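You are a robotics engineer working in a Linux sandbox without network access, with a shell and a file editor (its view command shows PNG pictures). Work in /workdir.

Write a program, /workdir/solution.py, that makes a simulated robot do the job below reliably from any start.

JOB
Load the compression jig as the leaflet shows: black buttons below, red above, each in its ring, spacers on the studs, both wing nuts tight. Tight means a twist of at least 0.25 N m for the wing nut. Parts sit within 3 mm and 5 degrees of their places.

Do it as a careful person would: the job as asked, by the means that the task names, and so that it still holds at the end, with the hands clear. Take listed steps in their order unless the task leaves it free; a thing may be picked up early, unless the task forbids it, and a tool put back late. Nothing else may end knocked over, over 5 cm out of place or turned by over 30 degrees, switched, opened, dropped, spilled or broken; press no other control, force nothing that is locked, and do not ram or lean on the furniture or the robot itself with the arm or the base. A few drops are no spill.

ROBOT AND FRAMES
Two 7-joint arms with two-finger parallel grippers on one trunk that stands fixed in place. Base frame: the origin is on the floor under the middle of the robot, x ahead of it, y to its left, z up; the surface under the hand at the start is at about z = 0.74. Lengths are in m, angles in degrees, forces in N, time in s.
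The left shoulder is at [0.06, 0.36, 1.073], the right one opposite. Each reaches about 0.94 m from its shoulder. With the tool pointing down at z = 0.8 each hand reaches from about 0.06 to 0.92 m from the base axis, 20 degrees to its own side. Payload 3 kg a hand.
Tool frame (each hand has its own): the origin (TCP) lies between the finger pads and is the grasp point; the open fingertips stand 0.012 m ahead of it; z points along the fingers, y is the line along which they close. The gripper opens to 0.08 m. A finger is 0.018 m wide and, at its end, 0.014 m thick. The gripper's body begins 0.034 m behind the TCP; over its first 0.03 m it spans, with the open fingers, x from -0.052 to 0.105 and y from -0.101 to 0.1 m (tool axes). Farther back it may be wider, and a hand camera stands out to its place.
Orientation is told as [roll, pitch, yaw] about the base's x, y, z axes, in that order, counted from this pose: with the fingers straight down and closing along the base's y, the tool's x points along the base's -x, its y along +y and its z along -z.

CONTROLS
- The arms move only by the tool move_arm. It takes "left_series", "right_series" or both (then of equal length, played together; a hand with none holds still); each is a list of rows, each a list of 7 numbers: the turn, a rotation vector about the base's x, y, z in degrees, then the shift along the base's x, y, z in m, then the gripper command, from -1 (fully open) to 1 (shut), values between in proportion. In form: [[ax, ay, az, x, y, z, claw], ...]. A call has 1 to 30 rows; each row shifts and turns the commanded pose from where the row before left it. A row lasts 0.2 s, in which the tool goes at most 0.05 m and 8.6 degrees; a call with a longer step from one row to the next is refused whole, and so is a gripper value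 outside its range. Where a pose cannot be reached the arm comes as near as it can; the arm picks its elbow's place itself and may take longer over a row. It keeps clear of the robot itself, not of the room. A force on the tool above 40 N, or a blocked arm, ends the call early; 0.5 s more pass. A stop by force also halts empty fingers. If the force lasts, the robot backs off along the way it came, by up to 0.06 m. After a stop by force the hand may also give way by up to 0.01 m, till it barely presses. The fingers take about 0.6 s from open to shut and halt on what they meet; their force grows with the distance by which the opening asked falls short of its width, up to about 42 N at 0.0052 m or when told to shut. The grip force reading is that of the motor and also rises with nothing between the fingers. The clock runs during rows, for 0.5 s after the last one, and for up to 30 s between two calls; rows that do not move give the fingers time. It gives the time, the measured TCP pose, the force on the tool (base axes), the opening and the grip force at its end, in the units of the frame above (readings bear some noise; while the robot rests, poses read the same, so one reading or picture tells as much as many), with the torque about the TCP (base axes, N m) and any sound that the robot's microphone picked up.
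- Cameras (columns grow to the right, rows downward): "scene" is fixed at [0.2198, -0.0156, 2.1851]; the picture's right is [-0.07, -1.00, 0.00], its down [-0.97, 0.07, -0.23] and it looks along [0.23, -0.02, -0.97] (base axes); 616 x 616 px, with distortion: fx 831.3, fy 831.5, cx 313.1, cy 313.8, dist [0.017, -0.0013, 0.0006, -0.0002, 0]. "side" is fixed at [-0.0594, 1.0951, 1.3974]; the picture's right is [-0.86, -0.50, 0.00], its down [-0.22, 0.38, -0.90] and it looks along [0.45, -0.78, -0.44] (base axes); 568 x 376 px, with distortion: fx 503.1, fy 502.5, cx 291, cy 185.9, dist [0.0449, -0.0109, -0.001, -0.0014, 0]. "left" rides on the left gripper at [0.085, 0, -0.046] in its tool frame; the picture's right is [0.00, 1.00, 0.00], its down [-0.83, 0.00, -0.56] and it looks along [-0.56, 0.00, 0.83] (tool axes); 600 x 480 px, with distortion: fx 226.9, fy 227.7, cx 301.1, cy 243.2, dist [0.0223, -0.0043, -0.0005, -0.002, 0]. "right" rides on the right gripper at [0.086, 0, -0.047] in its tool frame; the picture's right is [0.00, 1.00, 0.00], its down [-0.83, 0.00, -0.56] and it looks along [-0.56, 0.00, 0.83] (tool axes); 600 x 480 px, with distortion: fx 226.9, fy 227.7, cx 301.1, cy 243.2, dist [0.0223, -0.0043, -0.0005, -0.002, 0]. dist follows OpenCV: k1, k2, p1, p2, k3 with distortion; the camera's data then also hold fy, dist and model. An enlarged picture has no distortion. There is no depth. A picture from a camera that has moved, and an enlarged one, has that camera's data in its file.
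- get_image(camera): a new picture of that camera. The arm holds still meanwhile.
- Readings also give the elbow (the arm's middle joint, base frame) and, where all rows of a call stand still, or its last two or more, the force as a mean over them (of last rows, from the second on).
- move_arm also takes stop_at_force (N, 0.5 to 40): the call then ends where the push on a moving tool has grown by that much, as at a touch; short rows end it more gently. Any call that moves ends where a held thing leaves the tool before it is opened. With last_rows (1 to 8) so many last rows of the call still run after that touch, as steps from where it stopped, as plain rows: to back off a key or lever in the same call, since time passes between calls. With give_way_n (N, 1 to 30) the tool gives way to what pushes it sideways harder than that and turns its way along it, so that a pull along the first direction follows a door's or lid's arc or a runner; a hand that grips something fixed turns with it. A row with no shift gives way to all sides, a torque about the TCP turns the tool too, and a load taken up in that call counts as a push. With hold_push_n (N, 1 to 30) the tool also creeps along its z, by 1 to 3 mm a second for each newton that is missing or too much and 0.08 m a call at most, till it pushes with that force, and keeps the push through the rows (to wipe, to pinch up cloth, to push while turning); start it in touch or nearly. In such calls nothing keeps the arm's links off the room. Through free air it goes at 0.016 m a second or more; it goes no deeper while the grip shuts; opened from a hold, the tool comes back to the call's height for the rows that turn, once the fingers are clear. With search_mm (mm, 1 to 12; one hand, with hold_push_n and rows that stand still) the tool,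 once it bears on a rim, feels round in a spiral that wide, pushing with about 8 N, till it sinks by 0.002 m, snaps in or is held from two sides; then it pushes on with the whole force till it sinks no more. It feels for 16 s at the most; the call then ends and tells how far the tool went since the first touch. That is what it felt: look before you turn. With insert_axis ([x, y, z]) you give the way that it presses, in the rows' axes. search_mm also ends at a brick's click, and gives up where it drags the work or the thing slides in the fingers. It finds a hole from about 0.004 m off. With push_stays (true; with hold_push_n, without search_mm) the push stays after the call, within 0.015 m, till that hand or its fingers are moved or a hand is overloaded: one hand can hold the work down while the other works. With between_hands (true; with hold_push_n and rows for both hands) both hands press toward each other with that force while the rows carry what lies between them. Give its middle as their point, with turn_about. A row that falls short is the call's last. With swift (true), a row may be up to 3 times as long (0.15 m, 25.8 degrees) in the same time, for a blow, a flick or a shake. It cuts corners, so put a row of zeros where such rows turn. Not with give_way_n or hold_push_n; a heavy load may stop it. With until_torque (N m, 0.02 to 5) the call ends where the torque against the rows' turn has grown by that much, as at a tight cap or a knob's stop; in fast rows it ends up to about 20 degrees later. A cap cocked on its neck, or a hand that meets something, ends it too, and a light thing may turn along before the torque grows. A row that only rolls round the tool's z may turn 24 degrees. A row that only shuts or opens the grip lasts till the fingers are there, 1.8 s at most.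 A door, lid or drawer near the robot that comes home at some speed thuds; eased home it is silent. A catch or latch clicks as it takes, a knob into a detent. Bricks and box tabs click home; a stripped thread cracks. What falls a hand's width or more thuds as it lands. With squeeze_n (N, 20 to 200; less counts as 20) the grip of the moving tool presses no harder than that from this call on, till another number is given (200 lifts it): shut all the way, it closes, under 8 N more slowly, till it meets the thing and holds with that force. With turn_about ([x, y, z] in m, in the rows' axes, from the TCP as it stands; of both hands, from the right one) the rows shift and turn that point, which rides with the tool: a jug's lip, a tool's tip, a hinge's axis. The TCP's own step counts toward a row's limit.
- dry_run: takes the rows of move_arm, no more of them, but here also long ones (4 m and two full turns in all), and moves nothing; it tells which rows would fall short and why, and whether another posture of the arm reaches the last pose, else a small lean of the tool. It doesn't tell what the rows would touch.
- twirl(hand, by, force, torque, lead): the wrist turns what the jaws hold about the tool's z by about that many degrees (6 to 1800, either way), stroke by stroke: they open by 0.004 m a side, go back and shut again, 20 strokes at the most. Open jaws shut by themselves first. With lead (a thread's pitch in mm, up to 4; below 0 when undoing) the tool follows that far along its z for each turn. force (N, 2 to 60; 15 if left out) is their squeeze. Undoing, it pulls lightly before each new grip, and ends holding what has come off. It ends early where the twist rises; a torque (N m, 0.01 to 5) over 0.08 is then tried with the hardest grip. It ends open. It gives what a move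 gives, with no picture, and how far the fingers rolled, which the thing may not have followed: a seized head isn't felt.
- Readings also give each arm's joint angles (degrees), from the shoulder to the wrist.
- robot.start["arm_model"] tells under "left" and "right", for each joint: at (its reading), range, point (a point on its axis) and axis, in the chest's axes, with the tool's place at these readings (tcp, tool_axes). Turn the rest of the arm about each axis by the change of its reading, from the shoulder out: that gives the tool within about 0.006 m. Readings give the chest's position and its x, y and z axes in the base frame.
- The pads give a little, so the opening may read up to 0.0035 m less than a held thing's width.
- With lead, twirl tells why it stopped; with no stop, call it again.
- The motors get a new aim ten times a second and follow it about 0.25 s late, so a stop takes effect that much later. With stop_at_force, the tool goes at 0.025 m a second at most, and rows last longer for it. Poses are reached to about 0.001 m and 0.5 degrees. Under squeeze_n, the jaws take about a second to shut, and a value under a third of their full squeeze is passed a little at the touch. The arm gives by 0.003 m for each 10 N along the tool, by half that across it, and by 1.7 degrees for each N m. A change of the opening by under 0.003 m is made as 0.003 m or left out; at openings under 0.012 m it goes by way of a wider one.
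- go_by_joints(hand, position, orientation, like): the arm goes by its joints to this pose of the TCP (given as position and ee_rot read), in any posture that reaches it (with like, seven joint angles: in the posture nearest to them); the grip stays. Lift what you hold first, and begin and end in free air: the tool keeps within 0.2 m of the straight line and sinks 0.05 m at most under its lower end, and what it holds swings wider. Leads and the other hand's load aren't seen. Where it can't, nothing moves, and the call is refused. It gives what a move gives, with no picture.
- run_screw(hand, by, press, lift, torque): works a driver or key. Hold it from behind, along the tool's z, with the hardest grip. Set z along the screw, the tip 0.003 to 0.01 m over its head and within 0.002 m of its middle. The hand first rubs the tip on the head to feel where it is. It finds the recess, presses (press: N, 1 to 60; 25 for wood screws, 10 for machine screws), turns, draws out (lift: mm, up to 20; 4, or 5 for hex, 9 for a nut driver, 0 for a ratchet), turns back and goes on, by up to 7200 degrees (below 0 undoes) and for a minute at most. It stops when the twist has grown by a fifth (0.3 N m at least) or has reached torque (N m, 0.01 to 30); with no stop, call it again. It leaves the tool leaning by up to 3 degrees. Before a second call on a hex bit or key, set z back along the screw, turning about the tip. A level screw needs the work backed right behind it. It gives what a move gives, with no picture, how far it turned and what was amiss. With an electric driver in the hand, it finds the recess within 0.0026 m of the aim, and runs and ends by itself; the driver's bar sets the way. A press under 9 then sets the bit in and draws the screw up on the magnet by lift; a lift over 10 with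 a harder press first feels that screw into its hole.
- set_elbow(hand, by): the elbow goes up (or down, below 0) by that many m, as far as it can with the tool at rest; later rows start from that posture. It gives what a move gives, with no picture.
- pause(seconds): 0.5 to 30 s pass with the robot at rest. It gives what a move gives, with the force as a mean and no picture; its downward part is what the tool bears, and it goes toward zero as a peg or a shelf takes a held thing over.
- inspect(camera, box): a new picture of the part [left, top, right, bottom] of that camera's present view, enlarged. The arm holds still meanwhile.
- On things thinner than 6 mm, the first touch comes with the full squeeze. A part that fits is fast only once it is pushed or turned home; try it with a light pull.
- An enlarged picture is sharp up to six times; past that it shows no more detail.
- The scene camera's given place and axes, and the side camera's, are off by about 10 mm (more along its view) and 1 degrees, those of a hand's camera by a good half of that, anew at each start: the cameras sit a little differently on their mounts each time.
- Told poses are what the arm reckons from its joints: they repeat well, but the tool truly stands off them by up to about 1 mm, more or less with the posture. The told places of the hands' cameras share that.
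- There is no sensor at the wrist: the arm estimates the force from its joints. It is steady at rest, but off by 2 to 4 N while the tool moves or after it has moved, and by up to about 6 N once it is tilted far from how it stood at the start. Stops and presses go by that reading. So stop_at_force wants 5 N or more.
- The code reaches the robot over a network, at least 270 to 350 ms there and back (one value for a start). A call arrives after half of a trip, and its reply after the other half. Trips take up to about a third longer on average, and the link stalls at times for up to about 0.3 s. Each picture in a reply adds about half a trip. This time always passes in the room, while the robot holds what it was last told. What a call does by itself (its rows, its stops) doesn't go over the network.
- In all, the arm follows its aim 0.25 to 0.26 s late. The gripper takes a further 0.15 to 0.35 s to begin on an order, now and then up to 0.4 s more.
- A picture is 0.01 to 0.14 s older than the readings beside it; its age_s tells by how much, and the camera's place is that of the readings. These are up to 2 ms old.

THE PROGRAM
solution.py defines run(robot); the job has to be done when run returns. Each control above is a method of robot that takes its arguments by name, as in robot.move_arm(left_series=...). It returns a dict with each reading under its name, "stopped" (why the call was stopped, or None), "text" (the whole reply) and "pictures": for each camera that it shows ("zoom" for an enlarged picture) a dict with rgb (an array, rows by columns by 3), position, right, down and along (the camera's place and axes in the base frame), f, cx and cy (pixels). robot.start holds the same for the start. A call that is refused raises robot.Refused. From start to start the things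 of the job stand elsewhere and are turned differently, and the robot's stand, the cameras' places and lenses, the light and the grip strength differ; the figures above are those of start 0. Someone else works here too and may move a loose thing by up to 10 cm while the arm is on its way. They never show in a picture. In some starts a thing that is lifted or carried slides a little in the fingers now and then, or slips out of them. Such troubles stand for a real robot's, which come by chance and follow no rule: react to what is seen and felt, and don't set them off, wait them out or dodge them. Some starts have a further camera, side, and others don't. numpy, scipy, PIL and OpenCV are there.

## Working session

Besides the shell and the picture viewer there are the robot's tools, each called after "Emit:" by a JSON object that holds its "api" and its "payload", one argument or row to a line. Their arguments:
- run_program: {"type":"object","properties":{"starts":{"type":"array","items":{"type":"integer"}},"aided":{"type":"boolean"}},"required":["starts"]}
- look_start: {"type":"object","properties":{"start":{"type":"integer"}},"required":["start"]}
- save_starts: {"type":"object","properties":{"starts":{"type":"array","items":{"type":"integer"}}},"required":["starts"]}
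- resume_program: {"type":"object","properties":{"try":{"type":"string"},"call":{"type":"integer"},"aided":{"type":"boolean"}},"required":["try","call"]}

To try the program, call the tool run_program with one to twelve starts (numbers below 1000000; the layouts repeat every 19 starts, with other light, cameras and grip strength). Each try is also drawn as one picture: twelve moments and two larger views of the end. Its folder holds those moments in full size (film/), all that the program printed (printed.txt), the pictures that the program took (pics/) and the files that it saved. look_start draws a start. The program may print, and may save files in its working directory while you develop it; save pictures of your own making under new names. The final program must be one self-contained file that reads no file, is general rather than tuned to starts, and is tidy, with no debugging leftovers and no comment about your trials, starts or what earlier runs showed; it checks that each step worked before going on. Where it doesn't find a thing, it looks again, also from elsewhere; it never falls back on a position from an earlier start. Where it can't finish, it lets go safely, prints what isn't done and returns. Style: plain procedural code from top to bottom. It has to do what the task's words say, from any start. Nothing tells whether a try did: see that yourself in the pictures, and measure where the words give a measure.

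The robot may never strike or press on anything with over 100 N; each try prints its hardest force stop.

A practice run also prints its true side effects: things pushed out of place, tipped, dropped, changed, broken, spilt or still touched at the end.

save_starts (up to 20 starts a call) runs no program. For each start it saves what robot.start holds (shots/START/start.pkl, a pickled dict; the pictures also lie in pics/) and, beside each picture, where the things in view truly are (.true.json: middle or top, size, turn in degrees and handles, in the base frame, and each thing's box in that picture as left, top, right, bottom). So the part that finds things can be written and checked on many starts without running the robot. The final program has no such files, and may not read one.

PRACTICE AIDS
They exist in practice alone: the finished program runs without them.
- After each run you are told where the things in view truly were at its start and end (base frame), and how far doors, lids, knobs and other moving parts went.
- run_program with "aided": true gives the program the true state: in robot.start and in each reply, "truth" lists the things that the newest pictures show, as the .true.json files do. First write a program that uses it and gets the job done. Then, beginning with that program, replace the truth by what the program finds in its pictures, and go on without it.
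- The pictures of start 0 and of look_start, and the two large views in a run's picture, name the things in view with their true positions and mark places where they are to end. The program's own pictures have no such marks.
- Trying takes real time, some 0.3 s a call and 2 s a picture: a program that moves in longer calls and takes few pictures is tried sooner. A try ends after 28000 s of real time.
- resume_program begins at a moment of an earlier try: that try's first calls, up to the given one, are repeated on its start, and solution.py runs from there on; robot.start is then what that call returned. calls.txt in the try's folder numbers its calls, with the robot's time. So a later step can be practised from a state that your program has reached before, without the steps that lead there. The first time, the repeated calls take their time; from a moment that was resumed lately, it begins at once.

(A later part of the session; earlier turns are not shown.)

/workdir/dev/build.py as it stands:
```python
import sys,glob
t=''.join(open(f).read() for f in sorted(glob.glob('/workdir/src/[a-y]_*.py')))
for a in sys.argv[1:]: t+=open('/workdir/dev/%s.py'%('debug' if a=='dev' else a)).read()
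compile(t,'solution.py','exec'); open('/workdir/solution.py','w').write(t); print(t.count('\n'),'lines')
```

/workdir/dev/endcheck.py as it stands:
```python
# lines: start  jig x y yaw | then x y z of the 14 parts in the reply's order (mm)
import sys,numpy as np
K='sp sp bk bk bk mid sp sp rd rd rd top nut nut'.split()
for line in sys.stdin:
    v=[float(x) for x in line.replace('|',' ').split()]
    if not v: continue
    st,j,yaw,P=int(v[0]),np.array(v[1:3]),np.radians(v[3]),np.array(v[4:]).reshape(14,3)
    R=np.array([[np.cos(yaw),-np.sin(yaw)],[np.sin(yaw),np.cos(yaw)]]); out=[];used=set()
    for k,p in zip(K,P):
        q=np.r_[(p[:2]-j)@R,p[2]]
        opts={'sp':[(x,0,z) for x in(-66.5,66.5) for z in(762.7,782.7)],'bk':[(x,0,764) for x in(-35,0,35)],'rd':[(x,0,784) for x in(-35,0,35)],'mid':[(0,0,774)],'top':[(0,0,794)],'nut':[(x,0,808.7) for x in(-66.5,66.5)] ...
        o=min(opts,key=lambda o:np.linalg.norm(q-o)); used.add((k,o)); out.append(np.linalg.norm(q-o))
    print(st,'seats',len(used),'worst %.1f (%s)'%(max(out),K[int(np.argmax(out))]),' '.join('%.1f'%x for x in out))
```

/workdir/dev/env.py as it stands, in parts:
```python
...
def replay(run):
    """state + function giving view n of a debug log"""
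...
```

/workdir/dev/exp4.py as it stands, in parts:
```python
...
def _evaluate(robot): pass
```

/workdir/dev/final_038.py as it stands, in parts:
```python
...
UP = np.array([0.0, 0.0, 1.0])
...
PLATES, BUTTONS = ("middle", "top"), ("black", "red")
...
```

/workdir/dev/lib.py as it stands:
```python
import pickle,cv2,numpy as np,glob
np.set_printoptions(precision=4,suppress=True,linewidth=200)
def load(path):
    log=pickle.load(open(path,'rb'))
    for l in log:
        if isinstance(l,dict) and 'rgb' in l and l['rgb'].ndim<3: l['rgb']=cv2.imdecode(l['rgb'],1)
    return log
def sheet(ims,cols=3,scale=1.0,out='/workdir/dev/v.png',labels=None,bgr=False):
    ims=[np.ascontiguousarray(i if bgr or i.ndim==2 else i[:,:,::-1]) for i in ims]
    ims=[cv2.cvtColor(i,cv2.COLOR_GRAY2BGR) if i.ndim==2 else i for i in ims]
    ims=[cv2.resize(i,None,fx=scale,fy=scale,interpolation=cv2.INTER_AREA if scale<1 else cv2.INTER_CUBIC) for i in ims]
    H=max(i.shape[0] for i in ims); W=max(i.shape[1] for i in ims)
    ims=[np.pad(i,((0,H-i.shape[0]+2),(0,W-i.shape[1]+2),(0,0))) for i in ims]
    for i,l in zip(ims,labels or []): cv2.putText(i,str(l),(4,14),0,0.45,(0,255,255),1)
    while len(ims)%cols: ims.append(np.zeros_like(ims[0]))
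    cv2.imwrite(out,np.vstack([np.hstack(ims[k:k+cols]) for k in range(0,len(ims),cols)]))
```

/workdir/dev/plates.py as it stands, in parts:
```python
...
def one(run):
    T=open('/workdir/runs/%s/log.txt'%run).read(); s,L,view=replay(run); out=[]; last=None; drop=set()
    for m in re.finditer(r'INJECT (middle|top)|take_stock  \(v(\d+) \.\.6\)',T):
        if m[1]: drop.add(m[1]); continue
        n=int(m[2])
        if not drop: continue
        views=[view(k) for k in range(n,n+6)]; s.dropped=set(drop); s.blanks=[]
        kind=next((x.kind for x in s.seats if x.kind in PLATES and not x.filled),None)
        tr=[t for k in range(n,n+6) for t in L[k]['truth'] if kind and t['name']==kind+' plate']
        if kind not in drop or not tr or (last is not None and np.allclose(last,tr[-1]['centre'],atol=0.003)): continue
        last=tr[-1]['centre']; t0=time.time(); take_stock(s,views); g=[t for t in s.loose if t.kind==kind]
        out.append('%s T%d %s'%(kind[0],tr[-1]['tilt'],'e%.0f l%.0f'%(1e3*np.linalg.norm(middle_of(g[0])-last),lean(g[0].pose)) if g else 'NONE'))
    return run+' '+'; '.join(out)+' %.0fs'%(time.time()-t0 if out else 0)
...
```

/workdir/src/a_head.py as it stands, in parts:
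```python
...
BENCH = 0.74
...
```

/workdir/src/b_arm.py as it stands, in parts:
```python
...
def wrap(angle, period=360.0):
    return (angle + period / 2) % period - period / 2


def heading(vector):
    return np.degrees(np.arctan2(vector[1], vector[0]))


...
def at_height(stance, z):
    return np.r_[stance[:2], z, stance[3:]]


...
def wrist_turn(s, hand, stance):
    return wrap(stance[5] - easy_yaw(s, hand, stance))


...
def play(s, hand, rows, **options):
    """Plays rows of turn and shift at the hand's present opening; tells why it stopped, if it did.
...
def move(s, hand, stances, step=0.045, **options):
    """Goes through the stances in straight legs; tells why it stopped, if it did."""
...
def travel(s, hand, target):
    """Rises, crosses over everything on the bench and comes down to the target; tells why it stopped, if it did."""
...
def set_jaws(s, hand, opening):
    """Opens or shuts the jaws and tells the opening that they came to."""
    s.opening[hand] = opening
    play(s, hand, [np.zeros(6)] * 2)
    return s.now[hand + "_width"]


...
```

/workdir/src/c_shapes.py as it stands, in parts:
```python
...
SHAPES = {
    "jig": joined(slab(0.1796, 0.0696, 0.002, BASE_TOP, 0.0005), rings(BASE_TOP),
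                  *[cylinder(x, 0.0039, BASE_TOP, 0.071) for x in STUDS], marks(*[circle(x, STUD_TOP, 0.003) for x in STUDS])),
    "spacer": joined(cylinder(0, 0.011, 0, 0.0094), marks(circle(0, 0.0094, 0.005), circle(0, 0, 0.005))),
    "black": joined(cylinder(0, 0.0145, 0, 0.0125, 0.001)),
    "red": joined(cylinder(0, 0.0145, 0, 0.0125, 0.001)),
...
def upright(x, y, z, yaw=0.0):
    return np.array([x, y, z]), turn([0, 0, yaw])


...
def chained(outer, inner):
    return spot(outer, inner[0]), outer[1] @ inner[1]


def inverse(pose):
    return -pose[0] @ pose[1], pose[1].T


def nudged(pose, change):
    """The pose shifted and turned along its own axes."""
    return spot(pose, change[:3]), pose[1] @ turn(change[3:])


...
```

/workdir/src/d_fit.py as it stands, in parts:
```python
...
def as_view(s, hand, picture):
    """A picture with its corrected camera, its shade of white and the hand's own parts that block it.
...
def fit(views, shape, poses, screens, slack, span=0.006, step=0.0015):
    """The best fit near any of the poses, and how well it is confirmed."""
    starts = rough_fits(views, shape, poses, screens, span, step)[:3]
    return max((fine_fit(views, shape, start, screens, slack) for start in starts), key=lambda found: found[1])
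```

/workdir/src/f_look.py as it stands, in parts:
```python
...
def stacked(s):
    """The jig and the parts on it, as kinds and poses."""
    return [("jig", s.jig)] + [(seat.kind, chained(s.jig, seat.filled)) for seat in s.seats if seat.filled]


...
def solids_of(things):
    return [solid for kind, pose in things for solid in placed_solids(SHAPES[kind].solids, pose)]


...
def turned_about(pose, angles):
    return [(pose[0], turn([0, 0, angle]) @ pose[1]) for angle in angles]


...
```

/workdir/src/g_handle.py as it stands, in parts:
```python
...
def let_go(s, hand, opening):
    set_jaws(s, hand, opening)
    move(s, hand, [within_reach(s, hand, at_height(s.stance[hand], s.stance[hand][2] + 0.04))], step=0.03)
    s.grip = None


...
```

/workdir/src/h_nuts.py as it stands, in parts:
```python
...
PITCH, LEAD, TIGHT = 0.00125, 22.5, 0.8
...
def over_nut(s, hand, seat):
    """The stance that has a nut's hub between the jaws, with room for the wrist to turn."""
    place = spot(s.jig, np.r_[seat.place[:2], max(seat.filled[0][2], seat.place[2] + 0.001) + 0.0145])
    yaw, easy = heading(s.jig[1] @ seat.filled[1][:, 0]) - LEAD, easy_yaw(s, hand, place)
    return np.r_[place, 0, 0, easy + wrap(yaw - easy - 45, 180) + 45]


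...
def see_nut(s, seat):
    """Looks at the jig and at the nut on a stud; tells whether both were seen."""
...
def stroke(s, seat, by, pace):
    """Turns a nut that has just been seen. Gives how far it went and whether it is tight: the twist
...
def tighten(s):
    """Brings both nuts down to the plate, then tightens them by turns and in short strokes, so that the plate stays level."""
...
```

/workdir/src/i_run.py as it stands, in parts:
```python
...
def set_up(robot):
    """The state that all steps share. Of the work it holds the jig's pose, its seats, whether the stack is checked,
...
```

```bash
cd /workdir; sed -n '/^tighten/,$p' runs/037_start55/log.txt | grep -E "gauge_nuts|^  stroke|-> stroke|spin" | cut -c1-170 | head -50
```

```text
  gauge_nuts  (seat(nut -66 <-66.6 -0.1 59.9|0.1 -0.1 -25.6>) seat(nut 66 <66.5 0.0 60.3|0.0 -0.0 166.1>))  @467
  -> gauge_nuts (0.00164 0.00131)
  stroke  seat(nut -66 <-66.6 -0.1 60.0|0.1 -0.1 -25.8>) 180 20  @473
    spin  right [0.683, -0.0961, 0.8145] 179 20 -> False at [683.4 -97.6 814.0|0.1 -0.2 -72.4] w16.1 F[4.2, -4.9, 1.0] M0.1
  -> stroke (179 False)
  stroke  seat(nut 66 <66.5 0.0 59.8|0.0 -0.0 166.2>) 180 20  @481
    spin  right [0.5627, -0.0388, 0.8145] 180 20 -> False at [562.7 -39.9 814.2|0.0 0.1 -61.5] w16.1 F[1.2, -4.2, 0.2] M0.14
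  -> stroke (180 False)
  stroke  seat(nut -66 <-66.6 -0.1 59.5|-0.1 0.1 155.4>) 180 20  @489
    spin  right [0.6829, -0.0966, 0.8145] 180 20 -> False at [683.3 -97.4 814.0|0.1 -0.3 -72.2] w16.1 F[5.4, -2.6, 2.6] M0.08
  -> stroke (180 False)
  stroke  seat(nut 66 <66.5 0.0 59.2|-0.0 0.0 -13.6>) 180 20  @497
    spin  right [0.5628, -0.0389, 0.8145] 180 20 -> False at [562.5 -39.6 813.8|0.0 0.1 -61.3] w16.1 F[-1.9, -4.2, -0.8] M0.13
  -> stroke (180 False)
  stroke  seat(nut -66 <-66.4 0.1 56.2|-0.1 0.0 -24.8>) 132 10  @505
    spin  right [0.6837, -0.0947, 0.8145] 132 10 -> False at [685.4 -98.0 814.3|-0.1 -0.2 -23.4] w16.1 F[1.6, -7.8, 0.8] M0.17
  -> stroke (131 False)
  stroke  seat(nut 66 <66.6 -0.1 58.7|-0.0 -0.1 167.8>) 71.1 10  @516
    spin  right [0.5629, -0.0394, 0.8145] 71.1 10 -> False at [562.4 -39.5 814.3|0.1 0.1 48.9] w16.1 F[1.5, -0.7, -0.1] M0.1
  -> stroke (71 False)
  stroke  seat(nut -66 <-66.5 0.0 57.6|0.1 0.0 -154.8>) 71.1 10  @524
    spin  right [0.6826, -0.0963, 0.8145] 71.1 10 -> False at [683.6 -96.1 813.9|-0.1 -0.2 86.1] w16.1 F[5.1, -0.1, -0.2] M0.25
  -> stroke (71.1 False)
  stroke  seat(nut 66 <66.6 -0.1 58.1|0.1 -0.0 96.4>) 70 10  @532
    spin  right [0.5631, -0.0388, 0.8145] 70 10 -> False at [562.9 -39.2 814.5|-0.2 -0.1 -20.7] w17.5 F[-0.8, -5.1, 4.9] M0.47
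  -> stroke (69.8 False)
  stroke  seat(nut -66 <-66.7 -0.0 58.3|-0.2 0.1 133.7>) 70 10  @540
    spin  right [0.6833, -0.096, 0.8145] 70 10 -> False at [683.8 -96.8 814.3|-0.2 -0.1 16.2] w17.1 F[4.6, -3.2, 1.4] M0.52
  -> stroke (69.9 False)
  stroke  seat(nut 66 <66.5 0.0 58.1|-0.0 0.0 40.8>) 84.3 10  @550
    spin  right [0.5628, -0.039, 0.8145] 84.3 10 -> True at [562.6 -39.2 815.0|0.1 0.0 144.1] w17.1 F[-0.3, -2.4, 3.5] M0.38
  -> stroke (28.9 True)
  stroke  seat(nut -66 <-66.6 0.1 57.4|-0.1 0.1 77.3>) 70 10  @558
    spin  right [0.683, -0.0961, 0.8145] 70 10 -> True at [683.3 -96.7 814.3|0.2 -0.2 -30.9] w17.1 F[4.1, -3.0, 1.2] M0.37
  -> stroke (60.6 True)
```

```bash
cd /workdir && sed -n '446,569p' runs/038_start101/calls.txt | awk '{printf "%s:%s:%s ", $1,$2,substr($4,1,1)}' | fold -w 200; python3 - <<'E'
import json,glob,numpy as np
for n in (502,511,519,527,536,544,552,560,569,577,585,594,602,610,618):
    j=json.load(open('/workdir/runs/038_start101/pics/%03d_zoom.json'%n)); p=np.array(j['position']); a=np.array(j['along']); a[2]=0; a/=np.linalg.norm(a); print(n,(p+0.085*a).round(3),round(np.degrees(np.arctan2(a[1],a[0]))))
E
```

```text
446:928.7:i 447:929.4:i 448:930.0:i 449:935.5:m 450:935.8:i 451:937.4:m 452:939.6:m 453:941.2:m 454:943.8:m 455:945.8:m 456:947.2:m 457:952.0:m 458:952.3:i 459:953.9:m 460:956.1:m 461:957.7:m 462:960.
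1:m 463:962.1:m 464:963.6:m 465:969.5:m 466:969.8:i 467:971.3:m 468:973.5:m 469:975.1:m 470:977.7:m 471:979.8:m 472:981.1:m 473:986.5:m 474:986.9:i 475:988.4:m 476:990.6:m 477:992.4:m 478:995.0:m 479:
996.9:m 480:998.3:m 481:1004.1:m 482:1004.4:i 483:1005.9:m 484:1008.1:m 485:1009.5:m 486:1012.1:m 487:1014.1:m 488:1015.5:m 489:1021.0:m 490:1021.3:i 491:1022.8:m 492:1025.1:m 493:1026.7:m 494:1029.2:
m 495:1031.1:m 496:1032.5:m 497:1038.3:m 498:1038.6:i 499:1040.1:m 500:1042.3:m 501:1044.2:m 502:1046.8:m 503:1048.6:m 504:1050.0:m 505:1055.4:m 506:1055.8:i 507:1057.3:m 508:1059.6:m 509:1061.2:m 510
:1063.8:m 511:1065.8:m 512:1067.2:m 513:1073.1:m 514:1073.4:i 515:1075.0:m 516:1077.2:m 517:1078.8:m 518:1083.2:m 519:1085.0:m 520:1086.4:m 521:1091.8:m 522:1092.1:i 523:1093.6:m 524:1095.8:m 525:1097
.4:m 526:1099.8:m 527:1101.7:m 528:1103.0:m 529:1106.1:m 530:1106.4:i 531:1108.0:m 532:1110.2:m 533:1112.0:m 534:1114.4:m 535:1116.9:m 536:1118.3:m 537:1120.1:m 538:1120.4:i 539:1122.0:m 540:1124.2:m 
541:1126.0:m 542:1128.2:m 543:1130.6:m 544:1132.0:m 545:1135.2:m 546:1135.5:i 547:1137.0:m 548:1139.2:m 549:1140.9:m 550:1143.3:m 551:1145.5:m 552:1146.9:m 553:1152.3:m 554:1152.6:i 555:1154.3:m 556:1
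156.5:m 557:1158.3:m 558:1161.4:m 559:1163.0:m 560:1164.4:m 561:1167.0:m 562:1167.3:i 563:1169.1:m 564:1171.3:m 565:1172.9:m 566:1176.2:m 567:1177.6:m 568:1179.0:m 569:1183.3:m 502 [0.535 0.005 0.913] -41
511 [ 0.561 -0.126  0.913] -72
519 [0.535 0.005 0.913] -41
527 [ 0.56  -0.125  0.913] -49
536 [0.534 0.005 0.913] -42
544 [ 0.56  -0.126  0.913] -51
552 [0.54  0.006 0.912] -41
560 [ 0.562 -0.125  0.913] -49
569 [0.539 0.006 0.912] -40
577 [ 0.564 -0.125  0.913] -49
585 [0.543 0.006 0.913] -42
594 [ 0.564 -0.125  0.913] -119
602 [0.54  0.005 0.912] -111
610 [ 0.562 -0.125  0.913] -11
618 [0.541 0.006 0.913] -3
```

```bash
cd /workdir && printf 'def run(robot):\n    robot.get_image(camera="scene")\n' > solution.py
```

```text
(no output)
```

Emit:
{"api": "resume_program", "payload": {
  "try": "038_start101",
  "call": 530,
  "aided": true
}}

```text
start 101: the program ran to its end; ended at 1106 s after 1 calls; force stops 0; side effects: none; picture: runs/042_start101/film.png
truly, at the start (base frame, m): compression jig middle [0.547, -0.058, 0.776], turned -77.0 degrees; spacer ring middle [0.726, 0.055, 0.745], turned 59.0 degrees; spacer ring middle [0.464, 0.053, 0.745], turned -180.0 degrees; rubber button middle [0.633, -0.167, 0.746], turned 6.0 degrees; rubber button middle [0.624, -0.355, 0.746], turned -89.0 degrees; rubber button middle [0.354, -0.198, 0.746], turned -15.0 degrees; middle plate middle [0.552, 0.173, 0.758], turned -91.0 degrees; spacer ring middle [0.434, 0.261, 0.745], turned 40.0 degrees; spacer ring middle [0.759, 0.216, 0.745], turned 26.0 degrees; rubber button middle [0.444, -0.352, 0.746], turned -73.0 degrees; rubber button middle [0.481, -0.262, 0.746], turned -82.0 degrees; rubber button middle [0.577, -0.392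, 0.746], turned 180.0 degrees; top plate middle [0.632, 0.172, 0.758], turned -91.0 degrees; wing nut middle [0.57, -0.331, 0.75], turned -137.0 degrees; wing nut middle [0.582, -0.249, 0.75], turned 91.0 degrees; plate rest middle [0.592, 0.172, 0.747], turned -91.0 degrees
truly, at the end (base frame, m): compression jig middle [0.546, -0.059, 0.776], turned -78.0 degrees; spacer ring middle [0.531, 0.007, 0.763], turned 157.0 degrees; spacer ring middle [0.559, -0.124, 0.763], turned 177.0 degrees; rubber button middle [0.545, -0.059, 0.764], turned -27.0 degrees; rubber button middle [0.539, -0.024, 0.764], turned -2.0 degrees; rubber button middle [0.553, -0.092, 0.764], turned 12.0 degrees; middle plate middle [0.545, -0.059, 0.774], turned -78.0 degrees; spacer ring middle [0.532, 0.007, 0.783], turned 23.0 degrees; spacer ring middle [0.559, -0.124, 0.783], turned -6.0 degrees; rubber button middle [0.553, -0.093, 0.785], turned -17.0 degrees; rubber button middle [0.546, -0.059, 0.785], turned -55.0 degrees; rubber button middle [0.539, -0.023, 0.785], turned -138.0 degrees; top plate middle [0.546, -0.058, 0.795], turned -78.0 degrees; wing nut middle [0.532, 0.007, 0.81], turned -99.0 degrees; wing nut middle [0.559, -0.124, 0.81], turned -156.0 degrees; plate rest middle [0.592, 0.172, 0.747], turned -91.0 degrees
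```

```bash
cd /workdir && cp dev/final_038.py solution.py
```

```text
(no output)
```

```bash
cd /workdir && printf 'def run(robot):\n    robot.get_image(camera="scene")\n' > solution.py
```

```text
(no output)
```

Emit:
{"api": "resume_program", "payload": {
  "try": "038_start101",
  "call": 554,
  "aided": true
}}

```text
start 101: the program ran to its end; ended at 1149 s after 1 calls; force stops 1, the hardest at 40 N; side effects: none; picture: runs/043_start101/film.png
truly, at the start (base frame, m): compression jig middle [0.547, -0.058, 0.776], turned -77.0 degrees; spacer ring middle [0.726, 0.055, 0.745], turned 59.0 degrees; spacer ring middle [0.464, 0.053, 0.745], turned -180.0 degrees; rubber button middle [0.633, -0.167, 0.746], turned 6.0 degrees; rubber button middle [0.624, -0.355, 0.746], turned -89.0 degrees; rubber button middle [0.354, -0.198, 0.746], turned -15.0 degrees; middle plate middle [0.552, 0.173, 0.758], turned -91.0 degrees; spacer ring middle [0.434, 0.261, 0.745], turned 40.0 degrees; spacer ring middle [0.759, 0.216, 0.745], turned 26.0 degrees; rubber button middle [0.444, -0.352, 0.746], turned -73.0 degrees; rubber button middle [0.481, -0.262, 0.746], turned -82.0 degrees; rubber button middle [0.577, -0.392, 0.746], turned 180.0 degrees; top plate middle [0.632, 0.172, 0.758], turned -91.0 degrees; wing nut middle [0.57, -0.331, 0.75], turned -137.0 degrees; wing nut middle [0.582, -0.249, 0.75], turned 91.0 degrees; plate rest middle [0.592, 0.172, 0.747], turned -91.0 degrees
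truly, at the end (base frame, m): compression jig middle [0.546, -0.059, 0.776], turned -78.0 degrees; middle plate middle [0.545, -0.059, 0.774], turned -78.0 degrees; top plate middle [0.547, -0.058, 0.795], turned -78.0 degrees; wing nut middle [0.532, 0.007, 0.81], turned 153.0 degrees; wing nut middle [0.559, -0.124, 0.81], turned 149.0 degrees; plate rest middle [0.592, 0.172, 0.747], turned -91.0 degrees; leaflet middle [0.903, -0.106, 0.873], turned -96.0 degrees
```

Emit:
{"api": "resume_program", "payload": {
  "try": "038_start101",
  "call": 562,
  "aided": true
}}

```text
start 101: the program ran to its end; ended at 1164 s after 1 calls; force stops 0; side effects: none; picture: runs/044_start101/film.png
truly, at the start (base frame, m): compression jig middle [0.547, -0.058, 0.776], turned -77.0 degrees; spacer ring middle [0.726, 0.055, 0.745], turned 59.0 degrees; spacer ring middle [0.464, 0.053, 0.745], turned -180.0 degrees; rubber button middle [0.633, -0.167, 0.746], turned 6.0 degrees; rubber button middle [0.624, -0.355, 0.746], turned -89.0 degrees; rubber button middle [0.354, -0.198, 0.746], turned -15.0 degrees; middle plate middle [0.552, 0.173, 0.758], turned -91.0 degrees; spacer ring middle [0.434, 0.261, 0.745], turned 40.0 degrees; spacer ring middle [0.759, 0.216, 0.745], turned 26.0 degrees; rubber button middle [0.444, -0.352, 0.746], turned -73.0 degrees; rubber button middle [0.481, -0.262, 0.746], turned -82.0 degrees; rubber button middle [0.577, -0.392, 0.746], turned 180.0 degrees; top plate middle [0.632, 0.172, 0.758], turned -91.0 degrees; wing nut middle [0.57, -0.331, 0.75], turned -137.0 degrees; wing nut middle [0.582, -0.249, 0.75], turned 91.0 degrees; plate rest middle [0.592, 0.172, 0.747], turned -91.0 degrees
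truly, at the end (base frame, m): compression jig middle [0.546, -0.059, 0.776], turned -78.0 degrees; middle plate middle [0.545, -0.059, 0.774], turned -78.0 degrees; top plate middle [0.547, -0.058, 0.795], turned -78.0 degrees; wing nut middle [0.532, 0.007, 0.81], turned 153.0 degrees; wing nut middle [0.559, -0.124, 0.81], turned 149.0 degrees; plate rest middle [0.592, 0.172, 0.747], turned -91.0 degrees; leaflet middle [0.903, -0.106, 0.873], turned -96.0 degrees
```

```bash
cd /workdir && cp dev/final_038.py solution.py
```

```text
(no output)
```

```bash
cd /workdir && python3 - <<'E'
import cv2,numpy as np
def g(n,sz):
    im=cv2.imread('/workdir/runs/038_start101/pics/%03d_zoom.png'%n); im=cv2.resize(im,sz,interpolation=cv2.INTER_CUBIC if sz[0]>600 else cv2.INTER_AREA); im=np.clip(255*(im/255.*(170/np.percentile(im,80)))**0.7,0,255).astype('u1'); cv2.putText(im,str(n),(5,25),0,0.8,(0,0,255),2); return im
top=g(498,(1200,960))[230:720]
ims=[g(n,(300,240)) for n in (552,560,569,577,585,594,602,610)]
cv2.imwrite('dev/m.png',np.vstack([top,np.hstack(ims[:4]),np.hstack(ims[4:])]))
E
cat > dev/jigtrack.py <<'E'
import sys,json; sys.path.insert(0,'/workdir/dev')
from env import *
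from PIL import Image
s=set_up(SimpleNamespace(start=pickle.load(open('/workdir/shots/6/start.pkl','rb'))))
for x in s.seats: x.filled=upright(*x.place)
s.jig=upright(0.546,-0.059,BENCH,-78); s.now['left_width']=0.032
for n in (444,452,485,496,502,511,519,527,536,544,552,560,569,577,585,594,602,610,618):
    p=json.load(open('/workdir/runs/038_start101/pics/%03d_zoom.json'%n)); p['rgb']=np.array(Image.open('/workdir/runs/038_start101/pics/%03d_zoom.png'%n).convert('RGB'))
    v=as_view(s,'left',p)
    pose,q=fit([v],SHAPES['jig'],turned_about(s.jig,(0,-3,3)),solids_of(stacked(s)[1:]),[0.005,0.005,0.003,1,1,4],0.016)
    top,q2=fit([v],SHAPES['top'],[chained(pose,upright(0,0,0.051))],[],[0.002,0.002,0.001,1,1,2],0.003,0.001)
    r=chained(inverse(pose),top)
    print(n,(pose[0]*1e3).round(1),round(heading(pose[1][:,0]),1),'q%.2f'%q,'| top',(r[0]*1e3).round(1),Rotation.from_matrix(r[1]).as_euler('xyz',degrees=True).round(1),'q%.2f'%q2)
E
python3 dev/jigtrack.py
```

```text
444 [551.4 -54.6 742.5] -78.1 q0.61 | top [-0.6  0.6 51.7] [-0.8  0.7  0. ] q0.80
452 [545.1 -51.9 740.9] -78.0 q0.80 | top [-1.5 -0.  52. ] [1.3 0.4 0.4] q0.73
485 [547.5 -51.6 740.4] -79.7 q0.56 | top [-1.1 -0.5 51.9] [1.2 0.7 1. ] q0.72
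496 [547.6 -51.5 741. ] -79.8 q0.55 | top [-1.3 -1.2 52.2] [1.4 0.3 1.2] q0.76
502 [546.4 -51.6 741. ] -79.9 q0.57 | top [-1.   0.  52.3] [1.3 0.4 1.3] q0.75
511 [556.2 -53.5 740. ] -78.9 q0.67 | top [ 0.7 -3.6 50.8] [-0.   0.1  0. ] q0.41
519 [546.5 -51.9 741.2] -79.9 q0.58 | top [-0.9  0.1 52.3] [1.3 0.3 1.3] q0.78
527 [548.7 -54.9 741.2] -78.8 q0.69 | top [-1.6  2.  51.1] [-0.   0.4 -0.5] q0.64
536 [548.2 -51.8 740.3] -79.8 q0.60 | top [-1.2 -0.2 52.1] [1.2 0.6 1. ] q0.72
544 [551.4 -53.2 741.9] -80.7 q0.75 | top [-1.7  0.8 51.6] [ 0.3 -0.3 -0.4] q0.77
552 [549.3 -51.2 740.5] -80.6 q0.73 | top [-0.8  0.1 52.3] [1.4 0.5 0.4] q0.75
560 [551.7 -51.9 741.3] -80.9 q0.73 | top [-0.2  0.3 52.8] [1.3 0.2 0.1] q0.88
569 [549.7 -51.2 740.7] -80.7 q0.71 | top [-0.7  0.3 52.6] [1.4 0.1 0.2] q0.78
577 [552.6 -52.2 740. ] -81.5 q0.76 | top [ 1.1  2.1 51.6] [0.2 0.4 0.2] q0.66
585 [550.9 -51.4 739.3] -81.4 q0.71 | top [ 0.   0.8 51. ] [0.6 0.2 0.5] q0.68
594 [544.2 -64.2 739.2] -80.7 q0.48 | top [-2.4  2.7 50.8] [ 0.1  0.  -0.2] q0.15
602 [558.4 -53.8 743.8] -81.4 q0.66 | top [-0.7  0.6 52. ] [-0.   0.4  0.2] q0.70
610 [547.4 -53.3 740.5] -81.2 q0.58 | top [ 0.3  1.6 51.7] [ 0.9  0.2 -0.5] q0.60
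618 [546.3 -53.3 739.7] -81.7 q0.59 | top [-0.3  2.  51.6] [ 1.3  0.2 -0.1] q0.62
```

View /workdir/dev/m.png

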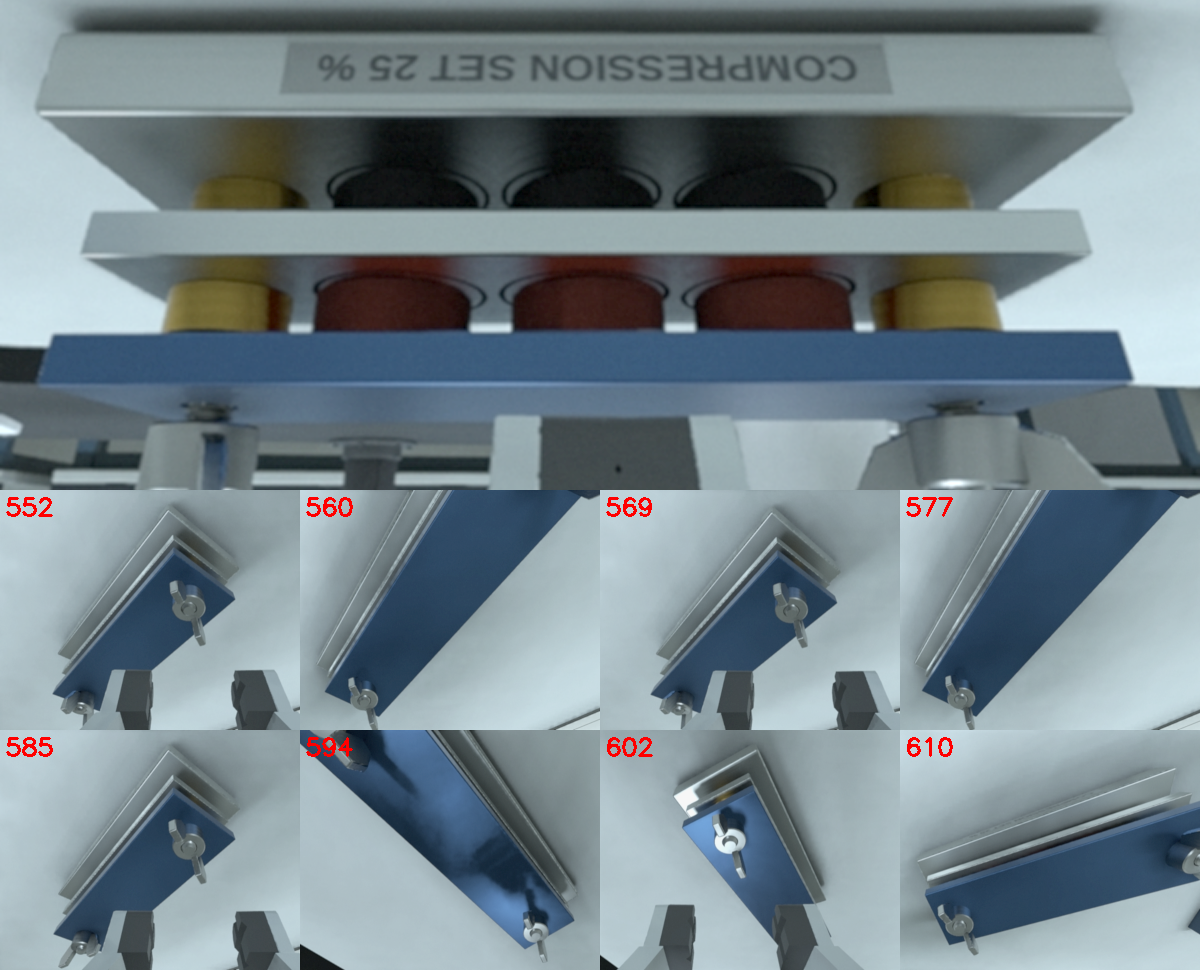

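```bash
cd /workdir && cat > dev/drift3.py <<'E'
import sys,glob,re,pickle,numpy as np
d='/workdir/runs/'+sys.argv[1]
L=pickle.load(open(d+'/log.pkl','rb')); T=open(d+'/log.txt').read()
c0=int(re.search(r'^tighten.*@(\d+)',T,flags=re.M)[1]); ev=[]
for m in re.finditer(r'stroke +seat\(nut (-?\d+).*?@(\d+)\n(?:.*\n)*?.*spin .*?\] (\S+) (\S+) -> (\w+) at \S+ \S+ \S+ \S+ \S+ (.*)\n(?:.*\n)*?.*-> stroke (.*)',T):
    if int(m[2])>=c0: ev.append((int(m[2])+1,'   stroke %s by %s %s %s'%(m[1],m[3],m[6],m[7])))
for l in L:
    if l['call']>=c0 and l['truth']:
        J=[t for t in l['truth'] if t['name']=='compression jig']
        if not J: continue
        a=np.radians(J[0]['yaw']); R=np.array([[np.cos(a),-np.sin(a)],[np.sin(a),np.cos(a)]]); rel=lambda t:(np.array(t['centre'][:2])-J[0]['centre'][:2])@R*1e3
        B=sorted([t for t in l['truth'] if t['name'].startswith('rub') and t['centre'][2]>0.775],key=lambda t:rel(t)[0])
        O=sorted([t for t in l['truth'] if t['name'] in('top plate','wing nut')],key=lambda t:rel(t)[0])
        ev.append((l['call'],'%d jig %s %s red '%(l['call'],J[0]['centre'][:2],J[0]['yaw'])+' '.join('%.1f,%.1f'%tuple(rel(t)) for t in B)+' | '+' '.join('%s z%.0f t%s'%(t['name'][:3],t['centre'][2]*1e3,t['tilt']) for t in O)))
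last=None
for c,t in sorted(ev):
    if t.split(' ',1)[1]!=last: print(t)
    last=t.split(' ',1)[1]
E
python3 dev/drift3.py 026_start8 | cut -c1-150 | head -40
```

```text
390 jig [0.681, 0.066] -59.0 red -34.1,-0.5 0.0,0.0 35.0,-0.0 | win z811 t0 top z795 t0 win z812 t0
   stroke -66 by 180 w16.1 F[1.9, -2.4, 2.9] M0.01 (180 False)
402 jig [0.681, 0.066] -59.0 red -34.1,-0.5 -0.5,-0.9 35.0,-0.0 | win z811 t0 top z795 t0 win z811 t0
   stroke -66 by 180 w16.1 F[3.7, -2.7, 1.0] M0.21 (180 False)
410 jig [0.681, 0.065] -59.0 red -35.0,0.0 -1.4,-0.3 33.6,-0.4 | win z811 t0 top z795 t0 win z810 t0
   stroke -66 by 180 w16.1 F[0.7, -1.3, 3.5] M0.1 (180 False)
418 jig [0.681, 0.065] -59.0 red -35.0,0.0 -1.4,-0.3 33.6,-0.4 | win z811 t0 top z795 t0 win z810 t0
   stroke 66 by 180 w16.1 F[3.0, 3.9, 3.3] M0.13 (180 False)
426 jig [0.681, 0.065] -59.0 red -35.0,0.0 -1.4,-0.3 33.6,-0.4 | win z810 t0 top z795 t0 win z810 t0
   stroke -66 by 180 w16.1 F[3.4, -3.2, 1.3] M0.1 (180 False)
434 jig [0.68, 0.065] -59.0 red -34.5,0.9 0.0,0.0 34.1,0.5 | win z810 t0 top z795 t0 win z809 t0
   stroke 66 by 158 w16.1 F[8.7, -6.4, 1.2] M0.18 (158 False)
442 jig [0.68, 0.065] -58.0 red -35.0,0.6 -0.5,-0.8 34.1,-0.1 | win z810 t0 top z795 t0 win z809 t0
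   stroke -66 by 90 w16.1 F[5.3, 0.7, 2.4] M0.29 (89.9 False)
450 jig [0.68, 0.065] -58.0 red -34.1,0.1 -0.5,-0.8 34.1,-0.1 | win z810 t0 top z795 t0 win z809 t0
   stroke 66 by 90 w16.1 F[4.0, 2.7, 1.6] M0.23 (90 False)
458 jig [0.679, 0.065] -58.0 red -33.6,1.0 0.0,0.0 34.7,0.7 | win z809 t0 top z795 t0 win z809 t0
   stroke -66 by 90 w16.8 F[1.7, -0.1, 0.5] M0.37 (83.8 True)
466 jig [0.679, 0.065] -59.0 red -31.7,1.6 -0.5,-0.9 34.1,0.5 | win z809 t0 top z795 t0 win z809 t0
   stroke 66 by 90 w16.8 F[2.7, 2.8, 2.1] M0.26 (90.2 False)
474 jig [0.678, 0.065] -58.0 red -31.5,4.3 -1.4,-0.3 33.3,0.4 | win z809 t0 top z794 t0 win z809 t0
   stroke 66 by 90 w16.8 F[0.8, 0.0, 1.8] M0.26 (56.6 True)
```

```bash
cd /workdir
cat > dev/sideb.py <<'E'
import sys; sys.path.insert(0,'/workdir/dev')
from env import *
import re
for run in sys.argv[1:]:
    s,L,view=replay(run); T=open('/workdir/runs/%s/log.txt'%run).read()
    m=re.search(r'gauge_nuts.*\n(?:.*\n)*?.*fit \(v(\d+)\) jig',T); n=int(m[1]); v=view(n)
    jig,q=fit([v],SHAPES['jig'],turned_about(s.jig,(0,-3,3)),solids_of(stacked(s)[1:]),[0.003,0.003,0.001,0.3,0.3,2])
    J=[t for t in L[n]['truth'] if t['name']=='compression jig'][0]; jp=upright(*J['centre'][:2],BENCH,J['yaw'])
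    if (jp[1][:,0]@jig[1][:,0])<0: jp=upright(*J['centre'][:2],BENCH,J['yaw']+180)
    out=[]
    for seat in s.seats:
        if seat.kind in BUTTONS:
            screens=solids_of([('jig',jig)]+[(o.kind,chained(jig,o.filled)) for o in s.seats if o is not seat])
            pose,qq=fit([v],SHAPES[seat.kind],[chained(jig,upright(*seat.place))],screens,[0.003,0.003,0.0001,0.1,0.1,1],0.006,0.001)
            off=(chained(inverse(jig),pose)[0]-seat.place)*1e3
            tr=min((((np.array(t['centre'])-jp[0])@jp[1]-seat.place-UP*0.006)*1e3 for t in L[n]['truth'] if t['name'].startswith('rub')),key=np.linalg.norm,default=UP*99)
            out.append('%.1f,%.1f(%.0f,%.0f)q%.1f'%(*off[:2],*tr[:2],qq))
    print(run[-7:],'q%.2f'%q,' '.join(out))
E
python3 dev/sideb.py 037_start{39,40,44,45,50,52,53,55} 030_start{1,7,9,10}
```

```text
start39 q0.78 0.9,-0.3(1,0)q0.6 0.3,-0.3(1,-0)q0.7 1.1,-0.9(1,-1)q0.6 -1.1,-4.9(0,-1)q0.7 -0.3,0.1(-0,1)q0.7 0.7,0.2(1,-1)q0.7
start40 q0.80 -0.1,0.4(-0,1)q0.8 0.1,-0.5(-0,-0)q0.8 0.0,-0.7(0,0)q0.7 1.5,-2.4(1,0)q0.5 0.4,0.3(-0,-0)q0.7 0.4,0.4(-0,1)q0.7
start44 q0.80 -0.7,0.5(-1,1)q0.6 1.1,-1.0(1,0)q0.8 0.5,-1.4(0,0)q0.6 -0.5,-2.5(-1,0)q0.8 1.7,-6.6(1,-1)q0.8 -1.1,-6.4(0,-1)q0.7
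start45 q0.81 -0.3,-0.2(0,0)q0.7 0.2,-0.5(0,-1)q0.8 0.2,-0.1(-0,-1)q0.8 0.0,-0.1(-1,-1)q0.8 -0.6,-3.5(-0,-0)q0.6 0.0,-1.3(1,1)q0.7
start50 q0.86 0.4,-4.5(0,0)q0.6 0.6,-0.7(0,-0)q0.6 -0.4,-4.8(-0,0)q0.7 0.9,-2.1(1,-1)q0.7 0.8,-6.5(-0,-1)q0.8 -1.7,-6.5(0,-0)q0.9
start52 q0.81 0.2,-0.0(1,0)q0.7 2.1,-2.2(1,-0)q0.5 1.4,-0.9(1,0)q0.6 -0.2,-5.6(0,-1)q0.7 0.8,0.0(1,-0)q0.8 1.0,-1.3(1,0)q0.7
start53 q0.83 -0.0,4.7(0,1)q0.6 0.4,4.8(-0,0)q0.6 -0.0,-0.1(0,1)q0.7 -0.4,2.2(0,1)q0.7 -0.1,2.1(-0,0)q0.7 0.5,2.0(1,0)q0.8
start55 q0.80 0.3,-0.4(0,0)q0.7 0.3,0.3(0,1)q0.8 0.1,0.1(0,-0)q0.8 -0.7,-0.2(-1,-0)q0.8 0.2,-0.6(-0,0)q0.7 -0.5,1.0(-0,-1)q0.7
_start1 q0.81 -0.6,0.1(0,0)q0.7 0.4,0.5(1,1)q0.7 -0.4,0.5(0,0)q0.7 -0.9,0.7(-1,-0)q0.7 -0.2,-0.0(-0,-0)q0.8 -0.8,0.4(-1,0)q0.7
_start7 q0.81 0.2,-0.5(0,0)q0.7 -0.1,-4.5(-0,-1)q0.7 -0.9,-4.9(-0,-0)q0.6 1.1,-2.1(1,1)q0.7 -0.2,-1.2(-0,-1)q0.7 -0.3,-2.4(-0,-0)q0.6
_start9 q0.70 -1.8,-2.8(-1,-1)q0.6 -1.1,-2.2(-1,0)q0.6 -2.2,-3.6(-1,0)q0.5 0.2,-1.8(-1,1)q0.7 -0.8,-5.5(-2,-0)q0.7 -1.8,-1.9(-1,1)q0.8
start10 q0.74 -0.3,-0.5(0,0)q0.7 -0.0,-0.9(0,-1)q0.7 0.4,-1.0(0,-1)q0.7 0.8,-0.7(1,-0)q0.7 2.9,-5.7(1,-1)q0.7 1.0,-1.5(1,-1)q0.7
```

```bash
cd /workdir && cat > dev/exp6.py <<'E'

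# ======== dev experiment: loosen / retighten cycles
import json
_X = open('cyc.txt', 'w'); _tighten0 = tighten
def _note(**k): _X.write(json.dumps(k) + '\n'); _X.flush()
def _look(s, seat):
    if not see_nut(s, seat): raise RuntimeError('nut not seen')
    _note(t='pos', truth=[(t['name'][:3], t['centre'], t['yaw'], t['tilt']) for t in _D.truth if t['name'][:3] in ('com', 'rub', 'win', 'top', 'mid')])
def _unstroke(s, seat, by):
    hand, stance = s.hand, over_nut(s, s.hand, seat)
    stance[5] += 2 * LEAD
    while wrist_turn(s, hand, stance) + by > 138: stance[5] -= 180
    if not travel(s, hand, at_height(stance, BENCH + 0.115)) and not move(s, hand, [stance], stop_at_force=10):
        set_jaws(s, hand, 0.0); count = int(np.ceil(by / 10))
        play(s, hand, [np.r_[0, 0, by / count, 0, 0, z] for z in np.diff(np.round(np.linspace(0, PITCH * by / 360, count + 1), 4))])
    let_go(s, hand, 0.032)
    seat.filled = nudged(seat.filled, [0, 0, PITCH * by / 360, 0, 0, by])
def tighten(s):
    _tighten0(s); _evaluate(s.robot)
    nuts = [seat for seat in s.seats if seat.kind == 'nut']; rng = np.random.default_rng(int(abs(s.jig[0][0]) * 1e6)); first = int(rng.integers(4))
    STRATS = [(70, 10), (35, 10), (140, 10), (70, 4)]
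    for cycle in range(CYCLES):
        least, pace = STRATS[(cycle + first) % 4]
        for by in (90, 170):
            for k in (0, 1):
                _look(s, nuts[k]); _unstroke(s, nuts[k], by); _note(t='un', k=k, by=by)
        to_go, tight = list(rng.normal(30, 30, 2)), [False, False]
        _note(t='cyc', least=least, pace=pace)
        for _ in range(40):
            k = tight.index(False) if any(tight) else int(np.argmax(to_go))
            expected = heading(nuts[k].filled[1][:, 0]); _look(s, nuts[k])
            slip = wrap(heading(nuts[k].filled[1][:, 0]) - expected, 180); to_go[k] += slip
            by = np.clip(to_go[k] - min(to_go[1 - k] - least / 2, 0), least, 180)
            turned, tight[k] = stroke(s, nuts[k], by, pace); to_go[k] -= turned
            _note(t='str', k=k, turned=float(turned), slip=float(slip), tight=bool(tight[k]), w=s.now[s.hand + '_width'])
            del _V[200:]
            if all(tight): break
    _look(s, nuts[0])
CYCLES = 8
E
python3 dev/build.py dev exp6
```

```text
1713 lines
```

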